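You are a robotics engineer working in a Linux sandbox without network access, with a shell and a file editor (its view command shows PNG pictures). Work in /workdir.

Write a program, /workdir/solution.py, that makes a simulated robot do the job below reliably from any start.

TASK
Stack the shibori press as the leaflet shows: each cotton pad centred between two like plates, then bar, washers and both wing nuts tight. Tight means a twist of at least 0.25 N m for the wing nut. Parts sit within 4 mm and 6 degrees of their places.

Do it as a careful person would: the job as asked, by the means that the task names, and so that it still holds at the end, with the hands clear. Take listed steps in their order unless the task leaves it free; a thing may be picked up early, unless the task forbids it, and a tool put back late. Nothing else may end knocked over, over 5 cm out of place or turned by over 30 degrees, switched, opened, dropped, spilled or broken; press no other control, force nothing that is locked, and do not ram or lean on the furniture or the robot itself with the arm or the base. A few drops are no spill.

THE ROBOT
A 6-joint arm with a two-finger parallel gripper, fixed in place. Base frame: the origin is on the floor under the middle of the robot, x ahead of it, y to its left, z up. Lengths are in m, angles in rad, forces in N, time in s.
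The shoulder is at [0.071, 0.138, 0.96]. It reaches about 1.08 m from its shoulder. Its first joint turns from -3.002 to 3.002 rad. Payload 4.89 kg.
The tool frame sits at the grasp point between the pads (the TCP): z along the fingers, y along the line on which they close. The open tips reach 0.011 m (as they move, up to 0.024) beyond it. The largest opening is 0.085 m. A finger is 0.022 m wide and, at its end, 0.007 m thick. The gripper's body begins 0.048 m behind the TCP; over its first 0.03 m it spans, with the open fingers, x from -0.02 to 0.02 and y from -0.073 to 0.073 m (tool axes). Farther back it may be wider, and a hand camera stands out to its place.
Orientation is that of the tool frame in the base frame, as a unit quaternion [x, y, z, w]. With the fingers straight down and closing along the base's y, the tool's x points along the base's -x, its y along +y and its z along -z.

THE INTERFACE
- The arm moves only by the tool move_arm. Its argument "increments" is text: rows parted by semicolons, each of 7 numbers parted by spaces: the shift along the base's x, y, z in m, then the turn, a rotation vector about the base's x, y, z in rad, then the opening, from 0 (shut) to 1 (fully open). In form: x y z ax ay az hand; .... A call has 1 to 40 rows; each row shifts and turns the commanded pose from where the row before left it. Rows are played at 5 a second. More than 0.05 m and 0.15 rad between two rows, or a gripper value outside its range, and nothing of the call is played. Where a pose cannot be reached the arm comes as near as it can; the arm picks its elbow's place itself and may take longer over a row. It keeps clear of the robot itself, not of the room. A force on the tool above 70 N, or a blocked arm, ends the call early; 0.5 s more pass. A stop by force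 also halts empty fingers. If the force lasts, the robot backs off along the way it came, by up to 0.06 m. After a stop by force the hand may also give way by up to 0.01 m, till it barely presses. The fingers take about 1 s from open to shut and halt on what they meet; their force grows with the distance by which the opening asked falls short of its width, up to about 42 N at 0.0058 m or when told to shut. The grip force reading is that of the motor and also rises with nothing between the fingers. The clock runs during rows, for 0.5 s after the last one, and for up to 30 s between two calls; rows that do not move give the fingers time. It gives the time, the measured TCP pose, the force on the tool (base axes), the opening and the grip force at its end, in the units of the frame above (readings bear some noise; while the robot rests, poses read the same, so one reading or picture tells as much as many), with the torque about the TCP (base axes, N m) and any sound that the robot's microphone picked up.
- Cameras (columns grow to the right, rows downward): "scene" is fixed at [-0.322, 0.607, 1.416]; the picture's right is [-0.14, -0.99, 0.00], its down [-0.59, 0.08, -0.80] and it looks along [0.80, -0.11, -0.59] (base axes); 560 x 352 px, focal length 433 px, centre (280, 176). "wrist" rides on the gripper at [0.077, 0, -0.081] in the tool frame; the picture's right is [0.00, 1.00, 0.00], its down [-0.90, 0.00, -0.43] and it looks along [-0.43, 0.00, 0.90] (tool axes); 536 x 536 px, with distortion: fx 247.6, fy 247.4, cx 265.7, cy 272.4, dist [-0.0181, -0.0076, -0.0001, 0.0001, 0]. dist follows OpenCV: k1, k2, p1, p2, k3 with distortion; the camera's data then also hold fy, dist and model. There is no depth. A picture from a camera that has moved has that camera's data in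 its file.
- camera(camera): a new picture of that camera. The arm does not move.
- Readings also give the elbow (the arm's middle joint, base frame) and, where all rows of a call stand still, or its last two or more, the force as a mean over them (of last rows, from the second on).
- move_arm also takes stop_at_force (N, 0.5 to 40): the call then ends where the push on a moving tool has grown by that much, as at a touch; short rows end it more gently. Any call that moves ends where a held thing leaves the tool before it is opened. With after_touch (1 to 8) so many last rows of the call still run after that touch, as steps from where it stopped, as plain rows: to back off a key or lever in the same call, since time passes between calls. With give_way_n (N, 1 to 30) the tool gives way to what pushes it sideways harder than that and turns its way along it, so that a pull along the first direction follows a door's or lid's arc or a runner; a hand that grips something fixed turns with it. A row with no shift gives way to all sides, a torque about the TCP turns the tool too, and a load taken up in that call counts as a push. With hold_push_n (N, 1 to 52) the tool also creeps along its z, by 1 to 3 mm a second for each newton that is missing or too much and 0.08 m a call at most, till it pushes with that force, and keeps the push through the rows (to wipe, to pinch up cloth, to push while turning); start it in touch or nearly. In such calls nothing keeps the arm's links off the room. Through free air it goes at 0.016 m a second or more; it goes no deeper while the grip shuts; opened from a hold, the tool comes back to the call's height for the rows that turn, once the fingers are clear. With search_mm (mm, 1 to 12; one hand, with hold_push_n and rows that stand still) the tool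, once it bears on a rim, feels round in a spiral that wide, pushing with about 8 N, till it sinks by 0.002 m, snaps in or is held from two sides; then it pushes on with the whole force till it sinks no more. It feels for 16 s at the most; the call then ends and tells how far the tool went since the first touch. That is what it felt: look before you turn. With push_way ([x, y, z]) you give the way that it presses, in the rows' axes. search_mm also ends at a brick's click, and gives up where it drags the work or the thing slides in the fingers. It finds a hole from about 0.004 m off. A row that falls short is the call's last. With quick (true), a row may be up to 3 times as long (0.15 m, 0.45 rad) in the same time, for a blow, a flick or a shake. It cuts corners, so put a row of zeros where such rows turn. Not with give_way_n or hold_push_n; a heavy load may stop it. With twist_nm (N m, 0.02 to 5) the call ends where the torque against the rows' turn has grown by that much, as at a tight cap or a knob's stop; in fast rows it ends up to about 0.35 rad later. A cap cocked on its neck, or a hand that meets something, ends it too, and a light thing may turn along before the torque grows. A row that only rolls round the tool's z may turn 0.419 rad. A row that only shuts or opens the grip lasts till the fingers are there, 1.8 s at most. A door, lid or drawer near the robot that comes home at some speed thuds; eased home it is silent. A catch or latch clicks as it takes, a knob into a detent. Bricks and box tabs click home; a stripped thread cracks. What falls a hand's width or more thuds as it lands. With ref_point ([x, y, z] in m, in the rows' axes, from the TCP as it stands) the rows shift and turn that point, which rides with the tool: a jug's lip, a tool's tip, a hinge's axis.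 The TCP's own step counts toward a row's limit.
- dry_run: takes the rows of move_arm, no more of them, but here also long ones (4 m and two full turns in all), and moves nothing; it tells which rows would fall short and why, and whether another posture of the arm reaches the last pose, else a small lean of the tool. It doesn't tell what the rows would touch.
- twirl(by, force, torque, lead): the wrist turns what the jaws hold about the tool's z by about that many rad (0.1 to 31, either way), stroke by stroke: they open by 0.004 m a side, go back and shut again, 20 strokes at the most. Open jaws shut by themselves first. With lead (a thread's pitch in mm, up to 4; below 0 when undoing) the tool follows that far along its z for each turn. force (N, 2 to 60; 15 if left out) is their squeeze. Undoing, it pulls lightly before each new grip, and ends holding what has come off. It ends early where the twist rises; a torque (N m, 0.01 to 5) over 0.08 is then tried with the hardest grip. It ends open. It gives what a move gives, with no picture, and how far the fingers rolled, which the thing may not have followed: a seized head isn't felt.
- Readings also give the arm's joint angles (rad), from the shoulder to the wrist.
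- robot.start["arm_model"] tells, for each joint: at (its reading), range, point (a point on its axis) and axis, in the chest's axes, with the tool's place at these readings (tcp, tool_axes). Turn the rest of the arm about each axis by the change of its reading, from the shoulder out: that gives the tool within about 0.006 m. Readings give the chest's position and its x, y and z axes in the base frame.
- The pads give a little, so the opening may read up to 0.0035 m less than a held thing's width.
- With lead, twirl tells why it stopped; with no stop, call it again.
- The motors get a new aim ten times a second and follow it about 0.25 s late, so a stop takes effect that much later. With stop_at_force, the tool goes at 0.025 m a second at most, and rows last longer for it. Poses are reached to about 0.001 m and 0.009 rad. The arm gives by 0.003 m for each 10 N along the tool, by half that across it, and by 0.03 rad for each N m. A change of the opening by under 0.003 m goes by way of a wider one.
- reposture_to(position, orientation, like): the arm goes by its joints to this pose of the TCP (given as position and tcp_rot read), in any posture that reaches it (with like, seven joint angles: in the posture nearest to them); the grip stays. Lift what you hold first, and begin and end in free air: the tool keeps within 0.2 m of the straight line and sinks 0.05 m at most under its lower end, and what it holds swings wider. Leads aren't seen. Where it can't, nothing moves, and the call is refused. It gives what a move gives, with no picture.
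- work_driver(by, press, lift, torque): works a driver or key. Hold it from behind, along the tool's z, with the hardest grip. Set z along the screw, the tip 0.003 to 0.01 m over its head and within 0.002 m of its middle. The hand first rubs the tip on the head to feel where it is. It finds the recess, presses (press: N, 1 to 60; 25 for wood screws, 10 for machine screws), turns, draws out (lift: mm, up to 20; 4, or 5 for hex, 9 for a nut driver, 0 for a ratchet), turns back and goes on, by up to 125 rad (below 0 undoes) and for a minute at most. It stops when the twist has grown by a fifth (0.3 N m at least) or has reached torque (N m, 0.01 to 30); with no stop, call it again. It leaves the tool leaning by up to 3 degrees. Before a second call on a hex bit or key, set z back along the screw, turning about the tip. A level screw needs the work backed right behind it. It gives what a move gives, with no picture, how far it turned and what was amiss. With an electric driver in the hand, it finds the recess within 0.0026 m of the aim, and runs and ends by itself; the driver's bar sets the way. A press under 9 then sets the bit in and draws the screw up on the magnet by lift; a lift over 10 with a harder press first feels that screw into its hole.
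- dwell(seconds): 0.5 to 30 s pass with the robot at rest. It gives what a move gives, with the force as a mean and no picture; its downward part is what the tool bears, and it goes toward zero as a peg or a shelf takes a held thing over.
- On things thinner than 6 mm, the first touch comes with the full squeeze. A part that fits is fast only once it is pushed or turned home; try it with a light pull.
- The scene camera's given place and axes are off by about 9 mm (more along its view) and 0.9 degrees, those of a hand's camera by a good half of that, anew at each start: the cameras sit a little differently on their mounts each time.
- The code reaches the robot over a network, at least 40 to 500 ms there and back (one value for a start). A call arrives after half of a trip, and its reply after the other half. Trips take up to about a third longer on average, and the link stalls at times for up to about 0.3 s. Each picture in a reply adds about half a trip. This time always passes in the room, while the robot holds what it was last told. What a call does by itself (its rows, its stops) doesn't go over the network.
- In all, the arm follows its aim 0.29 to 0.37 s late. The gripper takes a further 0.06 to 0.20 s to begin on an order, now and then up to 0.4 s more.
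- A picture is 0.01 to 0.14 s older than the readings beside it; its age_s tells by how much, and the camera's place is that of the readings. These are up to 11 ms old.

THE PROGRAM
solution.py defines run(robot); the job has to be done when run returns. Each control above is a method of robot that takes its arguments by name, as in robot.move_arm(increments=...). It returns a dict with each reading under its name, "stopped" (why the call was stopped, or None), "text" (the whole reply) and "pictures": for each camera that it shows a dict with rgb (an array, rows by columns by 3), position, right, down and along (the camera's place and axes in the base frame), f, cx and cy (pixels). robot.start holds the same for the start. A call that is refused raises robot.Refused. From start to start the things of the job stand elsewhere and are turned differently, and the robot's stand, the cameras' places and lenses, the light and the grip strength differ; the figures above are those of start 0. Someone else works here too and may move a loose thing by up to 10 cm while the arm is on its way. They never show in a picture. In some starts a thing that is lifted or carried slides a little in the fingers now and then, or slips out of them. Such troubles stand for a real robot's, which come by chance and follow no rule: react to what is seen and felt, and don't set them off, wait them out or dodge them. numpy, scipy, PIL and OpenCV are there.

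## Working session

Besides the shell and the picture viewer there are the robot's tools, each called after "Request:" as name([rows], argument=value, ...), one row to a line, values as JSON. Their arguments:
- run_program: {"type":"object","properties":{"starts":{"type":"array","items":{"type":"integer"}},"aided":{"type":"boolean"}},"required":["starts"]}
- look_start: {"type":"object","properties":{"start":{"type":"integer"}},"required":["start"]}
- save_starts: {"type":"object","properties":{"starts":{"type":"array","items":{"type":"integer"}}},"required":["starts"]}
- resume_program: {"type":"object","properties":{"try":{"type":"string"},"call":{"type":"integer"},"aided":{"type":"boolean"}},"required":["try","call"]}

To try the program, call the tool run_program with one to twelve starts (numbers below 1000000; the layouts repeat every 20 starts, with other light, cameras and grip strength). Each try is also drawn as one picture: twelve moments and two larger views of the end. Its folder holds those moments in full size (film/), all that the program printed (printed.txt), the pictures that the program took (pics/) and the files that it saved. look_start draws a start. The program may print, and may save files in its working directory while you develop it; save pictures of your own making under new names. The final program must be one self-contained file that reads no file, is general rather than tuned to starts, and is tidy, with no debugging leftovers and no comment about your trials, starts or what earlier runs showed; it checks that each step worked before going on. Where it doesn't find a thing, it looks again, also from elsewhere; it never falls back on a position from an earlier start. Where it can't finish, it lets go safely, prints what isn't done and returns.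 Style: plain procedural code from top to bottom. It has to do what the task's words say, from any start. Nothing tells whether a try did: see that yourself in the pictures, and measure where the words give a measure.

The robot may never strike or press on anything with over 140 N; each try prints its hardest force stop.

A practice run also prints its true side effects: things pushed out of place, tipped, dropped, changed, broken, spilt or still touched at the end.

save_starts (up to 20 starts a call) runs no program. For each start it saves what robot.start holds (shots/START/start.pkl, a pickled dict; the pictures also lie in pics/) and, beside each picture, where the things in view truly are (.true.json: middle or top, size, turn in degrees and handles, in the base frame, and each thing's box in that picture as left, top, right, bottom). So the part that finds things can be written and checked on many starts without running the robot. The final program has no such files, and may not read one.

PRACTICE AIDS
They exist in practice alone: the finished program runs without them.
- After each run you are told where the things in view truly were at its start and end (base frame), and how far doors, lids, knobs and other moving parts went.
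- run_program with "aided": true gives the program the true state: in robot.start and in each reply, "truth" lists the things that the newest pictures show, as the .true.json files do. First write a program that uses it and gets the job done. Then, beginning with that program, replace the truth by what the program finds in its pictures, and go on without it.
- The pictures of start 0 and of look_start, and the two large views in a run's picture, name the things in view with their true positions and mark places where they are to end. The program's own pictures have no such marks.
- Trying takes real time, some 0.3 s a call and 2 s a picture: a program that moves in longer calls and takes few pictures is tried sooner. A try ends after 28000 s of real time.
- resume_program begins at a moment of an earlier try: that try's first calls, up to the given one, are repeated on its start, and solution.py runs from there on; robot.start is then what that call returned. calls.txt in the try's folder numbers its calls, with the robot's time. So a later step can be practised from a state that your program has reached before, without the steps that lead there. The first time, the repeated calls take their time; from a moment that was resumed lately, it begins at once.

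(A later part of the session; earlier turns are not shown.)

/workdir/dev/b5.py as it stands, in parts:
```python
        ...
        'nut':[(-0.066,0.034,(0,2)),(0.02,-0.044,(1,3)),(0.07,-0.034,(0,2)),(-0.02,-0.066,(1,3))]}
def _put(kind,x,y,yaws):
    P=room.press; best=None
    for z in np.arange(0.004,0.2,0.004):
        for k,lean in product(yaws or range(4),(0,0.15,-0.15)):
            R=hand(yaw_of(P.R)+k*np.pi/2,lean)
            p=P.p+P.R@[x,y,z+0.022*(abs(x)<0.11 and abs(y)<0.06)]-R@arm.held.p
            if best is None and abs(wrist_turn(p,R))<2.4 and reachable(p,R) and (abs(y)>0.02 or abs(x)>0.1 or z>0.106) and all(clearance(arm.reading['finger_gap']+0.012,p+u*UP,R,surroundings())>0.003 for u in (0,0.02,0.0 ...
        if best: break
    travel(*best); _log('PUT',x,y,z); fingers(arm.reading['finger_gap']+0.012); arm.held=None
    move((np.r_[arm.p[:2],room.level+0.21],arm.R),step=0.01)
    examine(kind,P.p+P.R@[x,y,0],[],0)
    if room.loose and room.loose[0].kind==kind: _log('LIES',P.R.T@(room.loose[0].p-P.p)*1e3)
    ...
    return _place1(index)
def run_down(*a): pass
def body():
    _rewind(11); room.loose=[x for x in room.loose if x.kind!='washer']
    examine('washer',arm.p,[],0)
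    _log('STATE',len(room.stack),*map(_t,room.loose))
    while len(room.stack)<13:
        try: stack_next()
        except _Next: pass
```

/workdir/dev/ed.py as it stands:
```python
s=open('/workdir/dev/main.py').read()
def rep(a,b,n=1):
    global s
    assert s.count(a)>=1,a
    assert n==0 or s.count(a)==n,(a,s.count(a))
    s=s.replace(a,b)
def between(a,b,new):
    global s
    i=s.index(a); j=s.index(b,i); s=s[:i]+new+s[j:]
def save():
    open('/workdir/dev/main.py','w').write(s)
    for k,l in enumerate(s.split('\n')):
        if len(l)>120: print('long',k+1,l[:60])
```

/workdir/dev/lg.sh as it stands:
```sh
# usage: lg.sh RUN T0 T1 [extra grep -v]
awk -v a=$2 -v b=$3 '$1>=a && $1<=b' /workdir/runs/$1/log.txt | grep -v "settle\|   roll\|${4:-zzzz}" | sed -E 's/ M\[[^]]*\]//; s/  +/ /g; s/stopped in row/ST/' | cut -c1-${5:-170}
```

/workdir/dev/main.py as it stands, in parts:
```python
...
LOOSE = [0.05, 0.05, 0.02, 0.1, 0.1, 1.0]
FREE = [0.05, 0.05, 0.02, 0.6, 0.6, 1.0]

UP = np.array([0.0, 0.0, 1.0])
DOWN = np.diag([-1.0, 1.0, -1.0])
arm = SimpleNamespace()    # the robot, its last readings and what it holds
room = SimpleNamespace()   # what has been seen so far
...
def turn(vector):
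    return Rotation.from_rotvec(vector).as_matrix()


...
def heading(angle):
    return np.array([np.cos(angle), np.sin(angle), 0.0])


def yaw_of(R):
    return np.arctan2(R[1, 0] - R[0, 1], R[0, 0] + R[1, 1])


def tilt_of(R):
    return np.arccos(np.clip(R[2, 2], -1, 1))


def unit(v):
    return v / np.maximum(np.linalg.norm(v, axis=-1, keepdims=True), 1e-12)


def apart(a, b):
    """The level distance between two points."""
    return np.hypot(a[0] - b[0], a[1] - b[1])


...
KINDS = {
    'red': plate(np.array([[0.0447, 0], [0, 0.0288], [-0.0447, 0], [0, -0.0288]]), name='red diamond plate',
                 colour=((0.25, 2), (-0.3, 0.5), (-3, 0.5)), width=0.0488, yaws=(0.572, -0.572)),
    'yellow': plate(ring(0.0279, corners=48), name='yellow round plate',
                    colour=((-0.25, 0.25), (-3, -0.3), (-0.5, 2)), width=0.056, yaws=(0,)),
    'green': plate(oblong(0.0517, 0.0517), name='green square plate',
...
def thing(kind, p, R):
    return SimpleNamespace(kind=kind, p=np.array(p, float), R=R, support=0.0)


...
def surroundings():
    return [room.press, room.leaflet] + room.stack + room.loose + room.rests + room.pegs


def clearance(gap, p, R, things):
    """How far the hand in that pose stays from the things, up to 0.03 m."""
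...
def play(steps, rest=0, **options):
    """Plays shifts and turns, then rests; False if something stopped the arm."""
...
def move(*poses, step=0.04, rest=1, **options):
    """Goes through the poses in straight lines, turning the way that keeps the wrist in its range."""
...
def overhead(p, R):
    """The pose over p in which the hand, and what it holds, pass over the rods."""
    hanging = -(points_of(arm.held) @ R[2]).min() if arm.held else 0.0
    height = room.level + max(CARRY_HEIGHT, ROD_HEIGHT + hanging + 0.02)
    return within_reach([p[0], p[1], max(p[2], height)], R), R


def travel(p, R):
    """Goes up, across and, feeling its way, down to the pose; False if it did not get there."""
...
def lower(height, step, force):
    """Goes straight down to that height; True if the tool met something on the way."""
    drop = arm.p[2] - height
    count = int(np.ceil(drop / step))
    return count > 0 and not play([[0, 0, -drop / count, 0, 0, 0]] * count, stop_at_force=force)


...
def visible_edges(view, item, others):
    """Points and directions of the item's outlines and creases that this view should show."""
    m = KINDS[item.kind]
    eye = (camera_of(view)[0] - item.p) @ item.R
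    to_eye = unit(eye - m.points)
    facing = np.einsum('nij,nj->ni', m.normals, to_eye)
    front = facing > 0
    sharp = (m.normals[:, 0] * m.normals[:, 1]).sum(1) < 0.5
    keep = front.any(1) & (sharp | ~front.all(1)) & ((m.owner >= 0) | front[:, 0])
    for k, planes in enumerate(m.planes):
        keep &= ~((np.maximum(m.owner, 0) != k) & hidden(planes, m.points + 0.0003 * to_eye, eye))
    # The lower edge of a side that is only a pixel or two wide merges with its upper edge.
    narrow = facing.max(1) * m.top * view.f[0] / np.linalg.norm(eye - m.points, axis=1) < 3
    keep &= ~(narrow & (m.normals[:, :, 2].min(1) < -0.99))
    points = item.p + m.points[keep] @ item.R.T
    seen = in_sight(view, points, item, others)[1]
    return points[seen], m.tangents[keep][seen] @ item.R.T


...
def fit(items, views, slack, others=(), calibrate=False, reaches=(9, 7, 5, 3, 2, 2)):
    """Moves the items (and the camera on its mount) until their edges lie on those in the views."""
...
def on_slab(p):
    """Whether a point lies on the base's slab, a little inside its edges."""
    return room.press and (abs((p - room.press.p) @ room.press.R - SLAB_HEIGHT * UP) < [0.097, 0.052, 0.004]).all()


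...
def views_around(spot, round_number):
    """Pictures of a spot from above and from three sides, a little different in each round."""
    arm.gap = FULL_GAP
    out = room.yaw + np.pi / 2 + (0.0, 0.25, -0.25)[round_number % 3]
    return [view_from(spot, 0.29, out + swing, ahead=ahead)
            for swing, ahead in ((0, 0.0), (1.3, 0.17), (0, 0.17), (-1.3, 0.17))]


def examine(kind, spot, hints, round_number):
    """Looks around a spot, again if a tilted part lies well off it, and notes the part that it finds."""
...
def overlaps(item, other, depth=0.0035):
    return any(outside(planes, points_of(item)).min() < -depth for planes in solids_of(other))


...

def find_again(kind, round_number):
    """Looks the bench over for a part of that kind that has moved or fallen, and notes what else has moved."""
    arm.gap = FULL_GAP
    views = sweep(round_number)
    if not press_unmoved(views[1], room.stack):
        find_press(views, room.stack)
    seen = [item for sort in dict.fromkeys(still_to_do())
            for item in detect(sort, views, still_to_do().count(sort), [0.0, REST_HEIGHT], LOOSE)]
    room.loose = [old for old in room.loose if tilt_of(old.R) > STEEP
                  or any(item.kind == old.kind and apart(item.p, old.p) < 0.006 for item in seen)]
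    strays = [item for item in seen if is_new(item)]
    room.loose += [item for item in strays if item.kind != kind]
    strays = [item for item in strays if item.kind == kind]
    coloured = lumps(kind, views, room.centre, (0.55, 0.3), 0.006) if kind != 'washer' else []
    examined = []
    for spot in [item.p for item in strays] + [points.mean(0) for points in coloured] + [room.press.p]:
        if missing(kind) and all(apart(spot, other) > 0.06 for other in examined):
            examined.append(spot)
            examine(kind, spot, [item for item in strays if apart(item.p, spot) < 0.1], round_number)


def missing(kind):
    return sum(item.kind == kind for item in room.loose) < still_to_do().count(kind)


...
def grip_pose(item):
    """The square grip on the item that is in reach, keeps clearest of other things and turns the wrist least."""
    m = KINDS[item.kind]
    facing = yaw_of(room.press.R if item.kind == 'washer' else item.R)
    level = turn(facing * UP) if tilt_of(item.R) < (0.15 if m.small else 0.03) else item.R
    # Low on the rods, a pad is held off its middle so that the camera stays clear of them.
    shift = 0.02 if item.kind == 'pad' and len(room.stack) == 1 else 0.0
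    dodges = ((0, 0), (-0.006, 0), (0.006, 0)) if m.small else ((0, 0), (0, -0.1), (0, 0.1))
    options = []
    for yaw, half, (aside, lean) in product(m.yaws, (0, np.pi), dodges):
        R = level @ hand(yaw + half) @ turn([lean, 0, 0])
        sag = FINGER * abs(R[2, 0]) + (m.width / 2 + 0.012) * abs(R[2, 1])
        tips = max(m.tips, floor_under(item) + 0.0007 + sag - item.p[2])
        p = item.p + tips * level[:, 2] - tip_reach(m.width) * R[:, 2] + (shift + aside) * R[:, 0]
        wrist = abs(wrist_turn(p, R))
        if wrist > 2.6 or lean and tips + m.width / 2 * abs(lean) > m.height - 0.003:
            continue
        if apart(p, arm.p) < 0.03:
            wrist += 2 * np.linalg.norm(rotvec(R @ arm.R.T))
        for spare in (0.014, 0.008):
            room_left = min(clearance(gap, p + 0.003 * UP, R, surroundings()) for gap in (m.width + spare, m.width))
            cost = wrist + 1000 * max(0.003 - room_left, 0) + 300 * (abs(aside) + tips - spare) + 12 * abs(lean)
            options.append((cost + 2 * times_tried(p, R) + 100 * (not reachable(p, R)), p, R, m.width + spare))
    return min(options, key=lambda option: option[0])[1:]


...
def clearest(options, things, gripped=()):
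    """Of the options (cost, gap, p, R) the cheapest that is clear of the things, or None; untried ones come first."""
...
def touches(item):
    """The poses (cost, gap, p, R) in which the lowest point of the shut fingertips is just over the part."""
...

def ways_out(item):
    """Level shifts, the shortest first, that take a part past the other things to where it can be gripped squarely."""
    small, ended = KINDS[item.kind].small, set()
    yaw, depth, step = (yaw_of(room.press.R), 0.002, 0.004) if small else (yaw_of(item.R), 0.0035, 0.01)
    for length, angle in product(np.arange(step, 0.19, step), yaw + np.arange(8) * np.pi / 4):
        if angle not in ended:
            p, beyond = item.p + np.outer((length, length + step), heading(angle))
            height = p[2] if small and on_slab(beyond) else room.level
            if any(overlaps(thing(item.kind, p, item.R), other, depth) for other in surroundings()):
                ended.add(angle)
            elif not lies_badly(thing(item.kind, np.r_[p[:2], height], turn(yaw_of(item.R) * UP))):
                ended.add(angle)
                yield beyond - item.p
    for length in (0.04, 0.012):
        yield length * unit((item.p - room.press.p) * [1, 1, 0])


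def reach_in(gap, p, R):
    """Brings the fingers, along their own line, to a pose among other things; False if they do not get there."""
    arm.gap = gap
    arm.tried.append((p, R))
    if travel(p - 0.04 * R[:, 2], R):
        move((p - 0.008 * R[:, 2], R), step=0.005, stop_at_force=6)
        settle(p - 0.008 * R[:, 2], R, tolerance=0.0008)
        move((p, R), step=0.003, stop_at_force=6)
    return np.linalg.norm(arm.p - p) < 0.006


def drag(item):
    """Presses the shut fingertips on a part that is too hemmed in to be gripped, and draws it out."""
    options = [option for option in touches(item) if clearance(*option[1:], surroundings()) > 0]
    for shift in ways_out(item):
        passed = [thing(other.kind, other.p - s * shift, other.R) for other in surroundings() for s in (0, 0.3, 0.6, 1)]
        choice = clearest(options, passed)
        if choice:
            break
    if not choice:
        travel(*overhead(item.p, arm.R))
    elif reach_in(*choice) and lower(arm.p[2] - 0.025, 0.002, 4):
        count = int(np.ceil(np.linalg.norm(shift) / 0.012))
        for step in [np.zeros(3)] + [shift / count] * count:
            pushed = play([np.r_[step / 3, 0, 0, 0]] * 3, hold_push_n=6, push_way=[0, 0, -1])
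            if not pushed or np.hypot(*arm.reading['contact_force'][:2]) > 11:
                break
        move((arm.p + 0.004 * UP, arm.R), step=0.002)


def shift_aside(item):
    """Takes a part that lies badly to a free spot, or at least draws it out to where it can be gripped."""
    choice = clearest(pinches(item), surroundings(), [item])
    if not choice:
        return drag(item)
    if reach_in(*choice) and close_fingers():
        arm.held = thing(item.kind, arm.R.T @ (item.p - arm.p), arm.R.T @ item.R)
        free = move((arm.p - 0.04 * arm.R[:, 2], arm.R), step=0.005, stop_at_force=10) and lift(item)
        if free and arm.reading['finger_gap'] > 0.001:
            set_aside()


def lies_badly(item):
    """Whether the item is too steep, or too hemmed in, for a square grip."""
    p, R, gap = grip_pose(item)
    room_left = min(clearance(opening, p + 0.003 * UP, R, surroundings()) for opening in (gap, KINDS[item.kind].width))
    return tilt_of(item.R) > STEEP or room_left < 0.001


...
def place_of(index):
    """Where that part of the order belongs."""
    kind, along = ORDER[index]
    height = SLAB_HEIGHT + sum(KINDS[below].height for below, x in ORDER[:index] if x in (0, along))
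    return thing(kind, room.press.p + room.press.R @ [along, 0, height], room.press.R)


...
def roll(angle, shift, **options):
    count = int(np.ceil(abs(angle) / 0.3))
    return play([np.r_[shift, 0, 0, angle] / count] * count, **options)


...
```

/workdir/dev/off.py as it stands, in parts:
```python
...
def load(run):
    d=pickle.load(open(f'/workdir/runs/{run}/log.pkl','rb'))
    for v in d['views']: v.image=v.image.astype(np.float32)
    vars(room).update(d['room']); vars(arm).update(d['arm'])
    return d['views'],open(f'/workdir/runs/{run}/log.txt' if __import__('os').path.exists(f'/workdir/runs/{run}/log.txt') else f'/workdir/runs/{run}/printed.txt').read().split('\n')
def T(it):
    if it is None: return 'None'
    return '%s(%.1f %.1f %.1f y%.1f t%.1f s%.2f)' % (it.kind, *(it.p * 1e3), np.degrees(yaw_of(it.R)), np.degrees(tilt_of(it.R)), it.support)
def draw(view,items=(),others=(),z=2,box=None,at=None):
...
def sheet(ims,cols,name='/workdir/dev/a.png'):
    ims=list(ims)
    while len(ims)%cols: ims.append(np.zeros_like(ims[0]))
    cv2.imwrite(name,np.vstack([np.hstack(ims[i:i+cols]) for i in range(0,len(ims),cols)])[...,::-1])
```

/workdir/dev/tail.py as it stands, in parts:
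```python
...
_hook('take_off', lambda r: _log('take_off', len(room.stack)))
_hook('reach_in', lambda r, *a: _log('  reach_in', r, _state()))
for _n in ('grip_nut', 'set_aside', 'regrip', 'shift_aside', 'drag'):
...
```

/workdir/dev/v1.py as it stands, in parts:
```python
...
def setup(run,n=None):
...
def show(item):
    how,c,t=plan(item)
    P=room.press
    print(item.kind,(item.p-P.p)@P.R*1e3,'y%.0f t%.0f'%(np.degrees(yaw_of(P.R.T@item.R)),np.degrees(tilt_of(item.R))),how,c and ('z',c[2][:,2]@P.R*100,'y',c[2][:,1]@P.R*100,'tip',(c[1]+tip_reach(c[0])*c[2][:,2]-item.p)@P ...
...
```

```bash
cd /workdir/dev; python3 - <<'EOF'
from ed import *
between("def drag(","def shift_aside(",'''def stroke(shift, briskly):
    """Moves the fingertips by that shift while they press down on a part."""
    pressing = dict(hold_push_n=6, push_way=[0, 0, -1])
    play([], rest=3, **pressing)
    if briskly:
        move((arm.p + shift, arm.R), step=0.045)
    else:
        count = int(np.ceil(np.linalg.norm(shift) / 0.012))
        for _ in range(count):
            pushed = play([np.r_[shift / count / 3, 0, 0, 0]] * 3, **pressing)
            if not pushed or np.hypot(*arm.reading['contact_force'][:2]) > 11:
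                break
    move((arm.p + 0.004 * UP, arm.R), step=0.002)


def drag(item):
    """Presses the shut fingertips on a part that is too hemmed in to be gripped, and draws it out."""
    options = [option for option in touches(item) if clearance(*option[1:], surroundings()) > 0]
    for shift in ways_out(item):
        passed = [thing(other.kind, other.p - s * shift, other.R) for other in surroundings() for s in (0, 0.3, 0.6, 1)]
        choice = clearest(options, passed)
        if choice:
            if reach_in(*choice) and lower(arm.p[2] - 0.025, 0.002, 4):
                # Drawn slowly over the slab's edge, a washer would end up standing against it.
                stroke(shift, briskly=item.kind == 'washer' and on_slab(item.p) and not on_slab(item.p + shift))
            return
    travel(*overhead(item.p, arm.R))


''')
save()
s=open('b5.py').read()
i=s.index("_SPOTS="); j=s.index("def _put")
s=s[:i]+"""_SPOTS={'washer':[(0.012,-0.042,None),(0.075,-0.032,None),(0.02,0.0,None),(-0.075,0.032,None),(-0.01,0.044,None),(-0.088,-0.026,None)],
        'nut':[(-0.066,0.034,(0,2)),(0.02,-0.044,(1,3))]}
"""+s[j:]
s=s.replace("        except _Next: pass","        except _Next: pass\n    \n_range=range\n")
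s=s.replace("def run_down(*a): pass","def run_down(*a): pass\n_fa=find_again\ndef find_again(kind,n):\n    if n>3: raise RuntimeError('lost')\n    _fa(kind,n)")
open('b5.py','w').write(s)
EOF
sed -i "s/_hook('reach_in'/_hook('stroke', lambda r, s, briskly: _log('  stroke', s @ room.press.R * 1e3, briskly, _state()))\n_hook('identify', lambda r, *a: r and _log('    at', (r.p - room.press.p) @ room.press.R * 1e3))\n_hook('reach_in'/" tail.py; python3 resume.py 029_start52 b5.py; cd ..; python3 -c "import solution"
```

```text
(no output)
```

Request:
resume_program(try="029_start52", call=534)

```text
start 52: the program ran to its end; ended at 2188 s after 359 calls; force stops 0; side effects: none; picture: runs/034_start52/film.png
truly, at the start (base frame, m): press base middle [0.579, 0.412, 0.824], turned 137.0 degrees; red diamond plate middle [0.394, 0.514, 0.762], turned -45.0 degrees; pleated cotton pad middle [0.732, 0.02, 0.756], turned -135.0 degrees; red diamond plate middle [0.631, 0.129, 0.762], turned -45.0 degrees; yellow round plate middle [0.468, 0.589, 0.762], turned -45.0 degrees; pleated cotton pad middle [0.815, 0.104, 0.756], turned -135.0 degrees; yellow round plate middle [0.78, 0.278, 0.762], turned -45.0 degrees; green square plate middle [0.32, 0.44, 0.762], turned -45.0 degrees; pleated cotton pad middle [0.898, 0.187, 0.756], turned -135.0 degrees; green square plate middle [0.705, 0.203, 0.762], turned -45.0 degrees; clamp bar middle [0.483, 0.292, 0.756], turned -45.0 degrees; steel washer middle [0.214, 0.539, 0.759], turned 135.0 degrees; steel washer middle [0.263, 0.589, 0.759], turned 135.0 degrees; wing nut middle [0.316, 0.642, 0.759], turned 135.0 degrees; wing nut middle [0.366, 0.691, 0.759], turned 135.0 degrees
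truly, at the end (base frame, m): press base middle [0.579, 0.412, 0.824], turned 138.0 degrees; red diamond plate middle [0.579, 0.412, 0.775], turned -42.0 degrees; pleated cotton pad middle [0.58, 0.412, 0.845], turned 137.0 degrees; red diamond plate middle [0.578, 0.412, 0.797], turned -43.0 degrees; yellow round plate middle [0.579, 0.413, 0.805], turned -43.0 degrees; pleated cotton pad middle [0.579, 0.414, 0.786], turned -42.0 degrees; yellow round plate middle [0.579, 0.413, 0.826], turned -42.0 degrees; green square plate middle [0.579, 0.413, 0.856], turned -43.0 degrees; pleated cotton pad middle [0.58, 0.412, 0.815], turned 137.0 degrees; green square plate middle [0.58, 0.412, 0.834], turned -43.0 degrees; clamp bar middle [0.579, 0.411, 0.867], turned -42.0 degrees; steel washer middle [0.551, 0.521, 0.76], turned -54.0 degrees; steel washer middle [0.528, 0.459, 0.876], turned 54.0 degrees; wing nut middle [0.316, 0.642, 0.759], turned 135.0 degrees; wing nut middle [0.366, 0.691, 0.759], turned 135.0 degrees; press board middle [0.555, 0.364, 0.751], turned -45.0 degrees
lost
[]
end 2187.8 []
```

```bash
cd /workdir; sh dev/lg.sh 034_start52 0 2300 'pic\|settle\|conf\|clearest [0-9]* None\|shift_aside\|LIES\|reach_in True' 170 | head -90
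```

```text
1235.7 EXAMINE washer [573.5 389.4 953. ] 0 washer(542.1 354.7 748.3 y-40.2 t0.0 s0.81) []
1235.7 at [ 11.7 -67.3 -0. ]
1235.7 STATE 11 washer(542.1 354.7 748.3 y-40.2 t0.0 s0.81) nut(316.2 642.0 748.3 y-44.8 t0.0 s0.00) nut(365.8 691.6 748.3 y-45.4 t0.0 s0.00)
1235.7 clearest 124 (0, array([535.9, 348.6, 779. ]), array([ 20. , 21.8, -95.5]))
1267.0 lower True p[535.8 349.3 775.8] F[0.3 0.9 0.5] gap0.0 ST 4: the force on the tool changed by as much a
1272.6 stroke [ 0. -20. 0.] False p[521.2 334.9 777.7] F[0.4 0.1 0.2] gap0.0 
1272.6 drag None p[521.2 334.9 777.7] F[0.4 0.1 0.2] gap0.0 
1294.2 EXAMINE washer [515.4 326.5 955. ] 4 washer(527.7 339.3 748.3 y-48.5 t0.0 s0.64) []
1294.2 at [ 11.4 -88.3 -0. ]
1317.9 lower True p[528.4 340.1 771.6] F[0.4 1.4 0.1] gap38.4 ST 3: the force on the tool changed by as much a
1340.9 PUT 0.012 -0.042 0.092
1357.9 EXAMINE washer [559.5 373.1 748.3] 9 washer(559.5 373.4 770.3 y-57.7 t0.0 s0.59) []
1357.9 at [ 11.9 -41.8 22. ]
1357.9 clearest 119 (0, array([554.4, 359.4, 799.8]), array([ -2.5, 56.4, -82.5]))
1385.8 lower True p[553.4 359.3 796. ] F[-1.2 -0.2 1.5] gap0.0 ST 5: the force on the tool changed by as much a
1390.1 stroke [-5.7 -5.7 0. ] False p[545.2 359.7 797.1] F[0.5 0.5 0.3] gap0.0 
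1390.1 drag None p[545.2 359.7 797.1] F[0.5 0.5 0.3] gap0.0 
1410.5 EXAMINE washer [547. 343. 952.6] 13 washer(552.4 371.3 770.3 y-49.4 t0.0 s0.51) []
1410.5 at [ 8. -48.1 22. ]
1433.2 lower True p[549.7 367.5 793.8] F[0.3 0.4 1.1] gap37.7 ST 3: the force on the tool changed by as much a
1454.5 PUT 0.075 -0.032 0.084
1471.7 EXAMINE washer [612.7 338. 748.3] 18 washer(610.6 338.5 772.3 y-44.0 t3.5 s0.60) []
1471.7 at [ 73.1 -33. 24. ]
1471.7 clearest 242 (0, array([611.1, 322.6, 802.5]), array([ -2.5, 56.4, -82.5]))
1507.3 lower True p[611.2 323.1 796.2] F[1.4 0.4 0.7] gap0.0 ST 7: the force on the tool changed by as much a
1512.8 stroke [ -0. -16. 0.] False p[599.6 311.3 797.3] F[-0.4 0.6 0.8] gap0.0 
1512.8 drag None p[599.6 311.3 797.3] F[-0.4 0.6 0.8] gap0.0 
1532.0 EXAMINE washer [599.2 294.4 951.7] 22 washer(599.8 324.5 770.3 y-35.7 t0.0 s0.46) []
1532.0 at [ 74.6 -50.6 22. ]
1532.0 clearest 590 (0, array([596.9, 321.4, 802.1]), array([ 38.1, 41.6, -82.5]))
1560.2 lower True p[596.1 321.3 799.4] F[-0.4 -0.2 2.4] gap0.1 ST 4: the force on the tool changed by as much a
1564.4 stroke [-5.7 5.7 -0. ] False p[594.8 330.1 799.9] F[0.3 0.5 0.1] gap0.1 
1564.4 drag None p[594.8 330.1 799.9] F[0.3 0.5 0.1] gap0.1 
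1584.1 EXAMINE washer [583.7 318.2 956.1] 26 washer(599.1 333.3 770.3 y-34.7 t0.0 s0.43) []
1584.1 at [ 68.1 -44.6 22. ]
1584.1 clearest 441 (0, array([599.4, 325.7, 799.8]), array([ -2.5, 56.4, -82.5]))
1611.3 lower True p[599.5 325.4 796.1] F[0.1 0.4 1.1] gap0.2 ST 4: the force on the tool changed by as much a
1615.5 stroke [ 5.7 -5.7 0. ] False p[600.1 317.6 797.2] F[-0.5 -0.2 -0.1] gap0.2 
1615.5 drag None p[600.1 317.6 797.2] F[-0.5 -0.2 -0.1] gap0.2 
1635.3 EXAMINE washer [598.9 300.7 953. ] 30 washer(600.1 324.1 770.3 y-43.9 t0.0 s0.49) []
1635.3 at [ 75.1 -50.7 22. ]
1635.3 clearest 596 (0, array([605.7, 319. , 799.8]), array([-41.6, 38.1, -82.5]))
1664.7 lower True p[606. 318.8 796. ] F[-1. 0.1 0.6] gap0.0 ST 4: the force on the tool changed by as much a
1669.0 stroke [-5.7 5.7 -0. ] False p[605.5 325.9 797.3] F[ 0.1 1. -0.2] gap0.0 
1669.0 drag None p[605.5 325.9 797.3] F[ 0.1 1. -0.2] gap0.0 
1688.5 EXAMINE washer [617.3 316.3 953.6] 34 washer(601.6 328.4 770.3 y-60.4 t0.0 s0.47) []
1688.5 at [ 73.3 -46.6 22. ]
1688.5 clearest 526 (0, array([596.4, 322.8, 799.8]), array([ 38.1, 41.6, -82.5]))
1728.1 lower True p[595.9 322.6 796.1] F[-0.1 0.4 0.9] gap0.0 ST 5: the force on the tool changed by as much a
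1735.1 stroke [-32. -0. 0.] False p[571.7 344.6 797.7] F[ 0.2 -0.2 0.6] gap0.0 
1735.1 drag None p[571.7 344.6 797.7] F[ 0.2 -0.2 0.6] gap0.0 
1756.5 EXAMINE washer [562.2 329.8 952.6] 38 washer(577.9 348.3 770.3 y-32.3 t0.0 s0.43) []
1756.5 at [ 42.4 -47.9 22. ]
1779.0 lower True p[573.8 343.6 793.8] F[ 0.4 -0.4 1.3] gap38.2 ST 3: the force on the tool changed by as much a
1802.0 PUT 0.02 0.0 0.10800000000000001
1821.2 EXAMINE washer [593.7 398.7 748.3] 43 washer(593.6 398.2 874.3 y-42.4 t0.0 s0.75) []
1821.2 at [ 20.3 -0.5 126. ]
1845.2 lower True p[593.6 398.3 896.8] F[-1.3 0.8 1.2] gap37.7 ST 5: the force on the tool changed by as much a
1863.1 PUT -0.075 0.032 0.10800000000000001
1879.9 EXAMINE washer [545.2 486.5 748.3] 48 None []
1935.2 EXAMINE washer [579. 412.2 748.3] 58 washer(548.3 486.9 770.3 y-46.5 t0.0 s0.47) []
1935.2 at [-73.1 34.4 22. ]
1935.2 AGAIN washer 0 washer(548.3 486.9 770.3 y-46.5 t0.0 s0.47) nut(316.2 642.0 748.3 y-44.8 t0.0 s0.00) nut(365.8 691.6 748.3 y-45.4 t0.0 s0.00)
1935.2 clearest 233 (0, array([551.2, 490.1, 802.1]), array([-38.1, -41.6, -82.5]))
1983.1 lower True p[551.9 489.5 799.7] F[-0.1 -1.2 1.5] gap0.3 ST 5: the force on the tool changed by as much a
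1987.3 stroke [-33.9 33.9 -0. ] True p[548.5 537.9 800.7] F[0.1 0.5 0.2] gap0.3 
1987.3 drag None p[548.5 537.9 800.7] F[0.1 0.5 0.2] gap0.3 
2005.9 EXAMINE washer [550.2 536.8 952. ] 62 None []
2069.8 EXAMINE washer [579. 412.2 748.3] 72 None []
2069.8 AGAIN washer 1 nut(316.2 642.0 748.3 y-44.8 t0.0 s0.00) nut(365.8 691.6 748.3 y-45.4 t0.0 s0.00)
2129.8 EXAMINE washer [579. 412.2 748.3] 82 None []
2129.8 AGAIN washer 2 nut(316.2 642.0 748.3 y-44.8 t0.0 s0.00) nut(365.8 691.6 748.3 y-45.4 t0.0 s0.00)
2187.8 EXAMINE washer [579. 412.2 748.3] 92 None []
2187.8 AGAIN washer 3 nut(316.2 642.0 748.3 y-44.8 t0.0 s0.00) nut(365.8 691.6 748.3 y-45.4 t0.0 s0.00)
2187.8 ERROR lost
```

```bash
cd /workdir/dev; cat > v7.py <<'EOF'
from off import *
import time
def propped(views,cosine):
    poses = []
    for side, tilt in product(range(4), (1.0, 1.3)):
        R, (length, depth) = room.press.R @ turn(side * np.pi / 2 * UP), np.roll([0.1, 0.055], side)
        for x in np.arange(-length, length, 0.005):
            p = room.press.p + R @ [x, -depth - 0.012 * np.cos(tilt), 0.012 * np.sin(tilt)]
            poses.append(thing('washer', p, R @ turn([tilt, 0, 0])))
    for g in poses:
        g.vs=[view for view in views if unit(view.eye - g.p) @ g.R[:, 2] > cosine]
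        fit([g], g.vs, [0.002,0.002,0.001,0.1,0.1,0.1], [room.press]+room.stack, reaches=(3, 2, 2))
    return sorted(poses,key=lambda g:-g.support)
def test(views,name):
  for cosine in (0.3,0.45):
    P=room.press; out=[]
    for g in propped(views,cosine):
        if all(np.linalg.norm(g.p-o.p)>0.015 for o in out): out.append(g)
    print(name,cosine,' | '.join('%s t%.0f s%.2f n%d'%((g.p-P.p)@P.R*1e3,np.degrees(tilt_of(g.R)),g.support,len(g.vs)) for g in out[:3]),flush=True)
if __name__=='__main__':
  V,L=load('033_start52')
  for i in (41,51,61): test(V[i-6:i+4],i)
  V,L=load('034_start52')
  for i in (72,82,92): test(V[i-6:i+4],i)
  P=room.press; at=P.p+P.R@[-0.094,0.061,0.01]
  sheet([draw(V[i],z=3,box=(300,300),at=at) for i in (62,63,64,65,66,69,70,71)],4)
EOF
python3 v7.py
```

```text
41 0.3 [ 13.6 -57.7  11.2] t73 s0.36 n4 | [-104.2    4.8   11.5] t76 s0.22 n3 | [103.3  41.1  11.8] t76 s0.22 n3
41 0.45 [ 13.3 -57.9  11.5] t74 s0.38 n2 | [ 29.8 -56.9  11.7] t70 s0.23 n2 | [ 85.7 -56.5  11.8] t71 s0.22 n2
51 0.3 [ 13.7 -57.8  11.4] t73 s0.42 n4 | [-103.9   -0.5   11.5] t78 s0.25 n3 | [-101.7  -35.9   11.8] t72 s0.23 n3
51 0.45 [ 13.8 -58.   11.5] t73 s0.43 n2 | [-103.9   -0.5   11.5] t78 s0.25 n3 | [-101.7  -35.9   11.8] t72 s0.23 n3
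61 0.3 [ 14.  -57.9  11.5] t73 s0.42 n4 | [-101.8  -40.    12. ] t76 s0.25 n3 | [104.6  44.4  11.3] t75 s0.23 n3
61 0.45 [ 14.  -57.9  11.5] t73 s0.42 n2 | [-101.1  -44.2   12. ] t73 s0.29 n2 | [-80.2 -56.3  11.7] t72 s0.25 n2
72 0.3 [-94.   60.2  10. ] t63 s0.50 n3 | [-102.   -40.3   12. ] t75 s0.26 n3 | [101.7 -45.7  11.7] t74 s0.26 n3
72 0.45 [-101.3  -41.    11.9] t74 s0.32 n2 | [-102.9   55.2   11.6] t74 s0.28 n2 | [101.7 -45.7  11.7] t74 s0.26 n3
82 0.3 [-93.8  60.3  10.1] t64 s0.51 n4 | [-102.5   46.    11.6] t70 s0.23 n3 | [-104.6    4.9   11.5] t76 s0.22 n3
82 0.45 [-104.2   49.8   11.3] t78 s0.25 n3 | [-104.6    4.9   11.5] t76 s0.22 n3 | [ 80.9 -56.7  11.8] t69 s0.21 n2
92 0.3 [-93.9  60.1  10.1] t63 s0.53 n3 | [-103.8    4.3   11.4] t78 s0.24 n3 | [-90.1 -56.5  11.7] t71 s0.22 n4
92 0.45 [-102.2   53.9   11.6] t75 s0.28 n2 | [-103.8    4.3   11.4] t78 s0.24 n3 | [-85.4 -56.9  11.7] t71 s0.21 n2
```

View /workdir/dev/a.png

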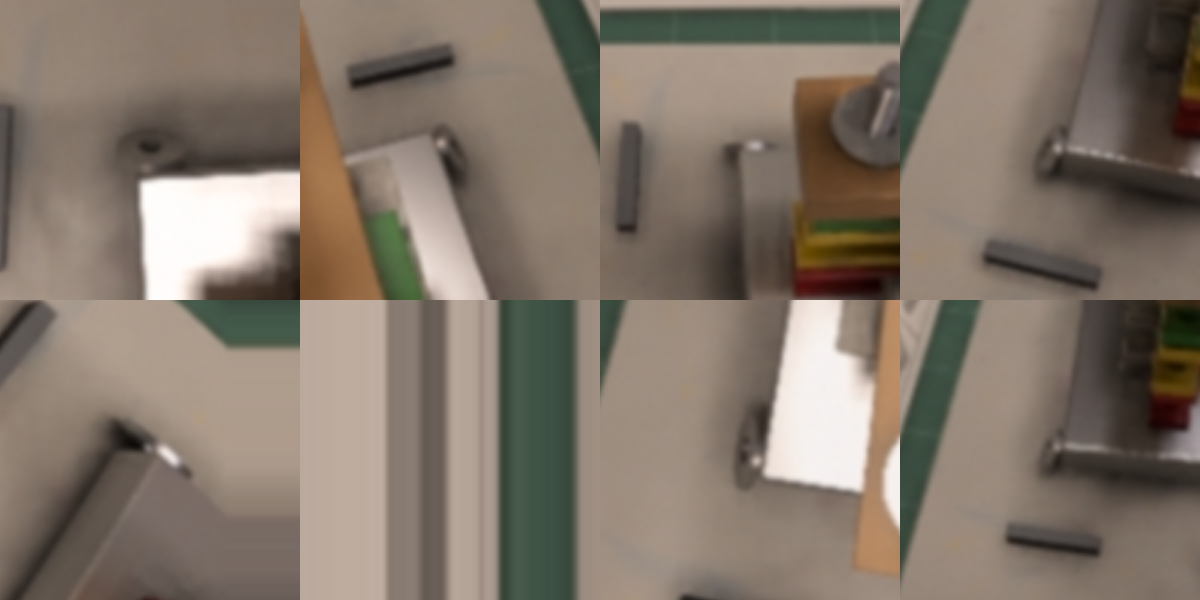

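```bash
cd /workdir/dev; python3 - <<'EOF'
from ed import *
between("def stroke(","def shift_aside(",'''def stroke(shift):
    """Moves the fingertips by that shift while they press down on a part; stops where it sticks."""
    count = int(np.ceil(np.linalg.norm(shift) / 0.012))
    for step in [np.zeros(3)] + [shift / count] * count:
        pushed = play([np.r_[step / 3, 0, 0, 0]] * 3, hold_push_n=6, push_way=[0, 0, -1])
        if not pushed or np.hypot(*arm.reading['contact_force'][:2]) > 11:
            break
    move((arm.p + 0.004 * UP, arm.R), step=0.002)


def drag(item):
    """Presses the shut fingertips on a part that is too hemmed in to be gripped, and draws it out."""
    options = [option for option in touches(item) if clearance(*option[1:], surroundings()) > 0]
    for shift in ways_out(item):
        passed = [thing(other.kind, other.p - s * shift, other.R) for other in surroundings() for s in (0, 0.3, 0.6, 1)]
        choice = clearest(options, passed)
        if choice:
            if reach_in(*choice) and lower(arm.p[2] - 0.025, 0.002, 4):
                stroke(shift)
            return
    travel(*overhead(item.p, arm.R))


''')
between("def ways_out(","def reach_in(",'''def ways_out(item):
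    """Level shifts, the shortest first, that take a part past the other things to where it can be gripped squarely."""
    small, flat = KINDS[item.kind].small, turn(yaw_of(item.R) * UP)
    yaw, depth, step = (yaw_of(room.press.R), 0.002, 0.004) if small else (yaw_of(item.R), 0.0035, 0.01)
    # For each way that is still open: how many steps in a row have left the part free to be gripped.
    ways = dict.fromkeys(yaw + np.arange(8) * np.pi / 4, 0)
    for length in np.arange(step, 0.19, step):
        for angle in list(ways):
            p = item.p + length * heading(angle)
            lying = thing(item.kind, p if small and on_slab(p) else np.r_[p[:2], room.level], flat)
            ways[angle] = 0 if lies_badly(lying) else ways[angle] + 1
            if any(overlaps(thing(item.kind, p, item.R), other, depth) for other in surroundings()):
                del ways[angle]
            elif ways[angle] == 2:
                del ways[angle]
                yield p - item.p
    for length in (0.04, 0.012):
        yield length * unit((item.p - room.press.p) * [1, 1, 0])


''')
rep('''def find_again(kind, round_number):''','''def propped_washers(views):
    """A washer that stands on its rim against the slab, where it shows only in views that face it; or none."""
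    poses = []
    for side, tilt in product(range(4), (1.0, 1.3)):
        R, (length, depth) = room.press.R @ turn(side * np.pi / 2 * UP), np.roll([0.1, 0.055], side)
        for x in np.arange(-length, length, 0.005):
            p = room.press.p + R @ [x, -depth - 0.012 * np.cos(tilt), 0.012 * np.sin(tilt)]
            poses.append(thing('washer', p, R @ turn([tilt, 0, 0])))
            facing = [view for view in views if unit(view.eye - p) @ poses[-1].R[:, 2] > 0.3]
            fit(poses[-1:], facing, PROPPED, [room.press] + room.stack, reaches=(3, 2, 2))
    return [item for item in sorted(poses, key=lambda item: item.support)[-1:] if item.support > 0.33]


def find_again(kind, round_number):''')
rep("""            examine(kind, spot, [item for item in strays if apart(item.p, spot) < 0.1], round_number)
""","""            examine(kind, spot, [item for item in strays if apart(item.p, spot) < 0.1], round_number)
    if kind == 'washer' and missing(kind):
        room.loose = propped_washers(views + views_around(room.press.p, round_number + 1)) + room.loose
""")
rep("FREE = [0.05, 0.05, 0.02, 0.6, 0.6, 1.0]\n","FREE = [0.05, 0.05, 0.02, 0.6, 0.6, 1.0]\nPROPPED = [0.002, 0.002, 0.001, 0.1, 0.1, 0.1]\n")
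save()
EOF
sed -i "s/lambda r, s, briskly: _log('  stroke', s @ room.press.R \* 1e3, briskly, /lambda r, s: _log('  stroke', s @ room.press.R * 1e3, /" tail.py
cat > v9.py <<'EOF'
from v1 import *
for run,i in (('033_start52',51),('034_start52',82)):
    setup('029_start52',11); V=pickle.load(open(f'/workdir/runs/{run}/log.pkl','rb'))['views'][i-6:i+4]
    for v in V: v.image=v.image.astype(np.float32)
    it,=propped_washers(V); show(it)
P=room.press
for x,y,z in ((73,-33,22),(75,-50,22),(11,-41,22),(11,-67,0)):
    show(thing('washer',P.p+P.R@np.array([x,y,z])/1e3,turn(room.yaw*UP)))
# negatives
import glob
for run in ('029_start52','029_start65','029_start54'):
    V,L=load(run)
    idx=[int(l.split(']')[1].split()[0]) for k,l in enumerate(L) if 'EXAMINE washer' in l and 'AGAIN' in L[k+1]]
    for i in idx[:2]: print(run,i,[T(x) for x in propped_washers(V[i-6:i+4])])
EOF
python3 v9.py | sed 's/array//g'
```

```text
washer [ 13.7 -57.8  11.3] y1 t73 drag #0 [  0. -28.   0.] ('z', ([  -0.,   -0., -100.]), 'y', ([-100.,    0.,    0.]), 'tip', ([ 0. , -1.8, 15.3]), 'room 4.2') 14.6s
washer [-93.8  60.3  10.1] y179 t64 pinch ('z', ([ -0.5, -29.5, -95.5]), 'y', ([-100. ,    1.6,    0. ]), 'tip', ([ 0.1,  8. , -1.6]), 'room 0.9') 0.6s
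washer [ 73. -33.  22.] y-3 t0 drag #0 [  0. -44.   0.] ('z', ([ -0. ,  56.5, -82.5]), 'y', ([-100.,    0.,    0.]), 'tip', ([ 0. ,  9.1, 12.2]), 'room 3.4') 23.8s
washer [ 75. -50.  22.] y-3 t0 drag #0 [20. -0. -0.] ('z', ([ -0. ,  29.6, -95.5]), 'y', ([-100.,    0.,    0.]), 'tip', ([ 0. , 10.5,  9.3]), 'room 3.9') 11.4s
washer [ 11. -41.  22.] y-3 t0 drag #0 [-0. -8.  0.] ('z', ([ -0. ,  56.5, -82.5]), 'y', ([ 0. , 82.5, 56.5]), 'tip', ([ 6.3,  0.2, 10. ]), 'room 4.6') 9.2s
washer [ 11. -67.  -0.] y-3 t0 drag #0 [  0. -20.   0.] ('z', ([ -0. ,  29.6, -95.5]), 'y', ([ 0. , 95.5, 29.6]), 'tip', ([ 0.5, -1.7,  8.1]), 'room 5.1') 10.4s
029_start52 107 []
029_start52 125 []
029_start65 110 ['washer(514.9 637.8 759.1 y127.4 t72.4 s0.75)']
029_start65 128 []
```

```bash
cd /workdir/dev; cat > v10.py <<'EOF'
from v7 import *
V,L=load('029_start65'); P=room.press
def rep(views,name):
    G=propped(views,0.3); g=G[0]; P=room.press
    print(name,(g.p-P.p)@P.R*1e3,'%.2f'%g.support,[(len(visible_edges(v,g,[P]+room.stack)[0]),round(np.linalg.norm(v.eye-g.p),2),round(unit(v.eye-g.p)@g.R[:,2],2)) for v in g.vs])
rep(V[104:114],'false')
V,L=load('033_start52'); rep(V[45:55],'t'); rep(V[35:45],'t')
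V,L=load('034_start52'); rep(V[66:76],'t'); rep(V[76:86],'t')
EOF
python3 v10.py | sed 's/np.float64//g'
```

```text
false [-80.   60.5   9.9] 0.75 [(0, (0.49), (0.03)), (17, (0.35), (0.02)), (50, (0.3), (0.03)), (50, (0.37), (0.03))]
t [ 13.7 -57.8  11.4] 0.42 [(31, (0.44), (0.35)), (50, (0.3), (0.57)), (41, (0.44), (0.43)), (50, (0.3), (0.63))]
t [ 13.6 -57.7  11.2] 0.36 [(50, (0.3), (0.52)), (0, (0.42), (0.4)), (50, (0.31), (0.36)), (50, (0.31), (0.6))]
t [-94.   60.2  10. ] 0.50 [(50, (0.34), (0.33)), (50, (0.41), (0.29)), (50, (0.3), (0.26))]
t [-93.8  60.3  10.1] 0.51 [(50, (0.36), (0.22)), (50, (0.38), (0.22)), (50, (0.3), (0.22)), (50, (0.3), (0.24))]
```

```bash
cd /workdir/dev; python3 - <<'EOF'
from ed import *
between("def propped_washers(","def find_again(",'''def facing(item, views, least):
    return [view for view in views if unit(view.eye - item.p) @ item.R[:, 2] > least]


def propped_washers(views):
    """A washer that stands on its rim against the slab, where it shows only in views that face it; or none."""
    found = []
    for side, tilt in product(range(4), (1.0, 1.3)):
        R, (length, depth) = room.press.R @ turn(side * np.pi / 2 * UP), np.roll([0.1, 0.055], side)
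        for x in np.arange(-length, length, 0.005):
            p = room.press.p + R @ [x, -depth - 0.012 * np.cos(tilt), 0.012 * np.sin(tilt)]
            item = thing('washer', p, R @ turn([tilt, 0, 0]))
            used = facing(item, views, 0.3)
            fit([item], used, PROPPED, [room.press] + room.stack, reaches=(3, 2, 2))
            if item.support > 0.33 and len(facing(item, used, 0.15)) == len(used) > 1:
                found.append(item)
    return sorted(found, key=lambda item: -item.support)[:1]


''')
rep("""    facing = yaw_of(room.press.R if item.kind == 'washer' else item.R)
    level = turn(facing * UP) if tilt_of(item.R) < (0.15 if m.small else 0.03) else item.R
""","""    level = turn(yaw_of(room.press.R if item.kind == 'washer' else item.R) * UP)
    if tilt_of(item.R) > (0.15 if m.small else 0.03):
        level = item.R
""")
rep("""    # The lower edge of a side that is only a pixel or two wide merges with its upper edge.""","""    # The lower edge of a side that is only a pixel or two wide merges with its upper edge.""")
rep("def facing(item, views, least):","def face_on(item, views, least):")
rep("used = facing(item, views, 0.3)","used = face_on(item, views, 0.3)")
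rep("len(facing(item, used, 0.15))","len(face_on(item, used, 0.15))")
save()
EOF
cat > v9.py <<'EOF'
from v1 import *
import glob
for run in ['033_start52','034_start52','029_start52','029_start65','029_start54']+[r.split('/')[-1] for r in glob.glob('/workdir/runs/02[45]_*')]:
    try: L=open(f'/workdir/runs/{run}/log.txt').read().split('\n')
    except FileNotFoundError: continue
    idx=[int(l.split(']')[1].split()[0]) for k,l in enumerate(L) if 'EXAMINE washer' in l and any('AGAIN' in x for x in L[k+1:k+3])]
    if not idx: continue
    V,L=load(run); P=room.press; room.stack=[place_of(i) for i in range(11)]
    for i in idx[:5]: print(run,i,[((x.p-P.p)@P.R*1e3,round(x.support,2)) for x in propped_washers(V[i-6:i+4])],flush=True)
EOF
python3 v9.py | sed 's/array//g;s/np.float64//g' | paste - - -
python3 - <<'EOF'
s=open('/workdir/dev/b5.py').read()
i=s.index("_SPOTS="); j=s.index("def _put")
s=s[:i]+"""_SPOTS={'washer':[(0.075,-0.034,None),(-0.01,0.044,None),(-0.088,-0.026,None)],
        'nut':[(-0.066,0.034,(0,2)),(0.02,-0.044,(1,3))]}
"""+s[j:]
open('/workdir/dev/b5.py','w').write(s)
EOF
python3 resume.py 029_start52 b5.py; cd ..; python3 -c "import solution"
```

```text
033_start52 27 []	033_start52 41 [(([ 13.6, -57.7,  11.2]), (0.36))]	033_start52 51 [(([ 13.7, -57.8,  11.4]), (0.42))]
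033_start52 61 [(([ 14. , -57.9,  11.5]), (0.42))]	033_start52 71 [(([ 14.4, -57.3,  11.4]), (0.4))]	034_start52 58 []
034_start52 72 [(([-94. ,  60.2,  10. ]), (0.5))]	034_start52 82 [(([-93.8,  60.3,  10.1]), (0.51))]	034_start52 92 [(([-93.9,  60.1,  10.1]), (0.53))]
029_start52 107 []	029_start52 125 []	029_start52 143 []
029_start52 161 []	029_start52 179 []	029_start65 110 []
029_start65 128 []	029_start65 138 []	029_start65 152 []
029_start65 170 []		
```

Request:
resume_program(try="029_start52", call=534)

```text
start 52: the program ran to its end; ended at 2120 s after 324 calls; force stops 0; side effects: none; picture: runs/035_start52/film.png
truly, at the start (base frame, m): press base middle [0.579, 0.412, 0.824], turned 137.0 degrees; red diamond plate middle [0.394, 0.514, 0.762], turned -45.0 degrees; pleated cotton pad middle [0.732, 0.02, 0.756], turned -135.0 degrees; red diamond plate middle [0.631, 0.129, 0.762], turned -45.0 degrees; yellow round plate middle [0.468, 0.589, 0.762], turned -45.0 degrees; pleated cotton pad middle [0.815, 0.104, 0.756], turned -135.0 degrees; yellow round plate middle [0.78, 0.278, 0.762], turned -45.0 degrees; green square plate middle [0.32, 0.44, 0.762], turned -45.0 degrees; pleated cotton pad middle [0.898, 0.187, 0.756], turned -135.0 degrees; green square plate middle [0.705, 0.203, 0.762], turned -45.0 degrees; clamp bar middle [0.483, 0.292, 0.756], turned -45.0 degrees; steel washer middle [0.214, 0.539, 0.759], turned 135.0 degrees; steel washer middle [0.263, 0.589, 0.759], turned 135.0 degrees; wing nut middle [0.316, 0.642, 0.759], turned 135.0 degrees; wing nut middle [0.366, 0.691, 0.759], turned 135.0 degrees
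truly, at the end (base frame, m): press base middle [0.579, 0.412, 0.824], turned 138.0 degrees; red diamond plate middle [0.579, 0.412, 0.775], turned -42.0 degrees; pleated cotton pad middle [0.58, 0.412, 0.845], turned 137.0 degrees; red diamond plate middle [0.578, 0.412, 0.797], turned -43.0 degrees; yellow round plate middle [0.579, 0.413, 0.805], turned -43.0 degrees; pleated cotton pad middle [0.579, 0.413, 0.786], turned -42.0 degrees; yellow round plate middle [0.579, 0.413, 0.826], turned -42.0 degrees; green square plate middle [0.579, 0.413, 0.856], turned -42.0 degrees; pleated cotton pad middle [0.58, 0.412, 0.815], turned 137.0 degrees; green square plate middle [0.58, 0.412, 0.834], turned -43.0 degrees; clamp bar middle [0.579, 0.414, 0.867], turned -42.0 degrees; steel washer middle [0.528, 0.46, 0.876], turned 55.0 degrees; wing nut middle [0.316, 0.642, 0.759], turned 135.0 degrees; wing nut middle [0.366, 0.691, 0.759], turned 135.0 degrees; press board middle [0.555, 0.364, 0.751], turned -45.0 degrees; shibori press leaflet middle [0.763, 0.573, 0.873], turned -44.0 degrees
lost
[]
end 2120.0 []
```

```bash
cd /workdir; sh dev/lg.sh 035_start52 1330 2300 'pic\|settle\|conf\|clearest [0-9]* None\|shift_aside\|LIES\|reach_in True\|drag None' 150 | head -90
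```

```text
1339.2 PUT 0.075 -0.034 0.084
1356.6 EXAMINE washer [611.3 336.5 748.3] 9 washer(605.9 342.9 770.3 y-46.2 t0.0 s0.49) []
1356.6 at [ 66.7 -33. 22. ]
1356.6 clearest 168 (0, array([600.7, 328.9, 799.8]), array([ -2.5, 56.4, -82.5]))
1404.1 lower True p[600.5 330. 796.2] F[0.6 0.4 1.6] gap0.0 ST 5: the force on the tool changed by as much a
1412.4 stroke [ 0. -44. 0.] p[570.5 297.8 790.8] F[-0.5 -0.2 0.6] gap0.0 
1431.4 EXAMINE washer [570.6 279.8 951.4] 13 None []
1491.6 EXAMINE washer [579. 412.2 748.3] 23 washer(536.0 501.7 779.7 y-34.7 t68.0 s0.50) []
1491.6 at [-92.1 37. 31.4]
1510.3 EXAMINE washer [536. 501.7 779.7] 27 None ['washer(537.0 503.9 780.1 y-31.6 t74.1 s0.28)']
1528.3 AGAIN washer 1 washer(587.3 323.1 759.6 y-36.8 t66.6 s0.70) nut(316.2 642.0 748.3 y-44.8 t0.0 s0.00) nut(365.8 691.6 748.3 y-45.4 t0.0 s0.00)
1528.3 clearest 715 (0, array([588.7, 324.2, 800.6]), array([ 20. , 21.8, -95.5]))
1564.8 lower True p[588. 324.4 795.4] F[-1.4 -0.7 1.2] gap0.2 ST 6: the force on the tool changed by as much a
1570.4 stroke [ 0. -20. 0.] p[573.9 309.6 790.5] F[0.2 0.4 0.4] gap0.2 
1589.3 EXAMINE washer [567.2 303.2 953.5] 35 None []
1647.0 EXAMINE washer [579. 412.2 748.3] 45 None []
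1667.5 AGAIN washer 2 washer(587.5 322.4 758.4 y-41.4 t60.9 s0.72) nut(316.2 642.0 748.3 y-44.8 t0.0 s0.00) nut(365.8 691.6 748.3 y-45.4 t0.0 s0.00)
1667.5 clearest 342 (40, array([578.1, 311.3, 778.1]), array([ 19. , 22.6, -95.5]))
1725.7 lower True p[629. 128.6 776. ] F[-0.2 -0.2 0.1] gap21.7 ST 17: the force on the tool changed by as much 
1727.4 set_aside None p[629. 128.6 776. ] F[-0.3 -0.3 0.2] gap47.0 
1747.2 EXAMINE washer [629.9 115.3 953.7] 53 washer(629.1 130.1 748.3 y-42.8 t0.0 s0.63) []
1747.2 at [ 227.5 -174.2 -0. ]
1767.6 lower True p[629.8 129.8 771.7] F[0.4 0.1 0.2] gap37.8 ST 4: the force on the tool changed by as much a
1787.0 PUT -0.01 0.044 0.048
1805.2 EXAMINE washer [601.3 451.4 748.3] 58 washer(602.6 451.0 770.3 y-47.6 t0.0 s0.50) []
1805.2 at [-8.8 44.5 22. ]
1805.2 clearest 120 (0, array([608.2, 457.2, 800. ]), array([ 0., 0., -100.]))
1851.6 lower True p[607.4 456.6 797.8] F[0.5 1. 1. ] gap0.0 ST 3: the force on the tool changed by as much a
1860.0 stroke [-0. 44. -0.] p[637.5 488.9 792.6] F[ 0.3 -0.9 -0.1] gap0.0 
1878.0 EXAMINE washer [637.9 487.9 951.5] 62 None []
1942.5 EXAMINE washer [579. 412.2 748.3] 72 None []
1961.2 AGAIN washer 1 nut(316.2 642.0 748.3 y-44.8 t0.0 s0.00) nut(365.8 691.6 748.3 y-45.4 t0.0 s0.00)
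2021.2 EXAMINE washer [579. 412.2 748.3] 86 None []
2041.1 AGAIN washer 2 nut(316.2 642.0 748.3 y-44.8 t0.0 s0.00) nut(365.8 691.6 748.3 y-45.4 t0.0 s0.00)
2099.6 EXAMINE washer [579. 412.2 748.3] 100 None []
2120.0 AGAIN washer 3 nut(316.2 642.0 748.3 y-44.8 t0.0 s0.00) nut(365.8 691.6 748.3 y-45.4 t0.0 s0.00)
2120.0 ERROR lost
```

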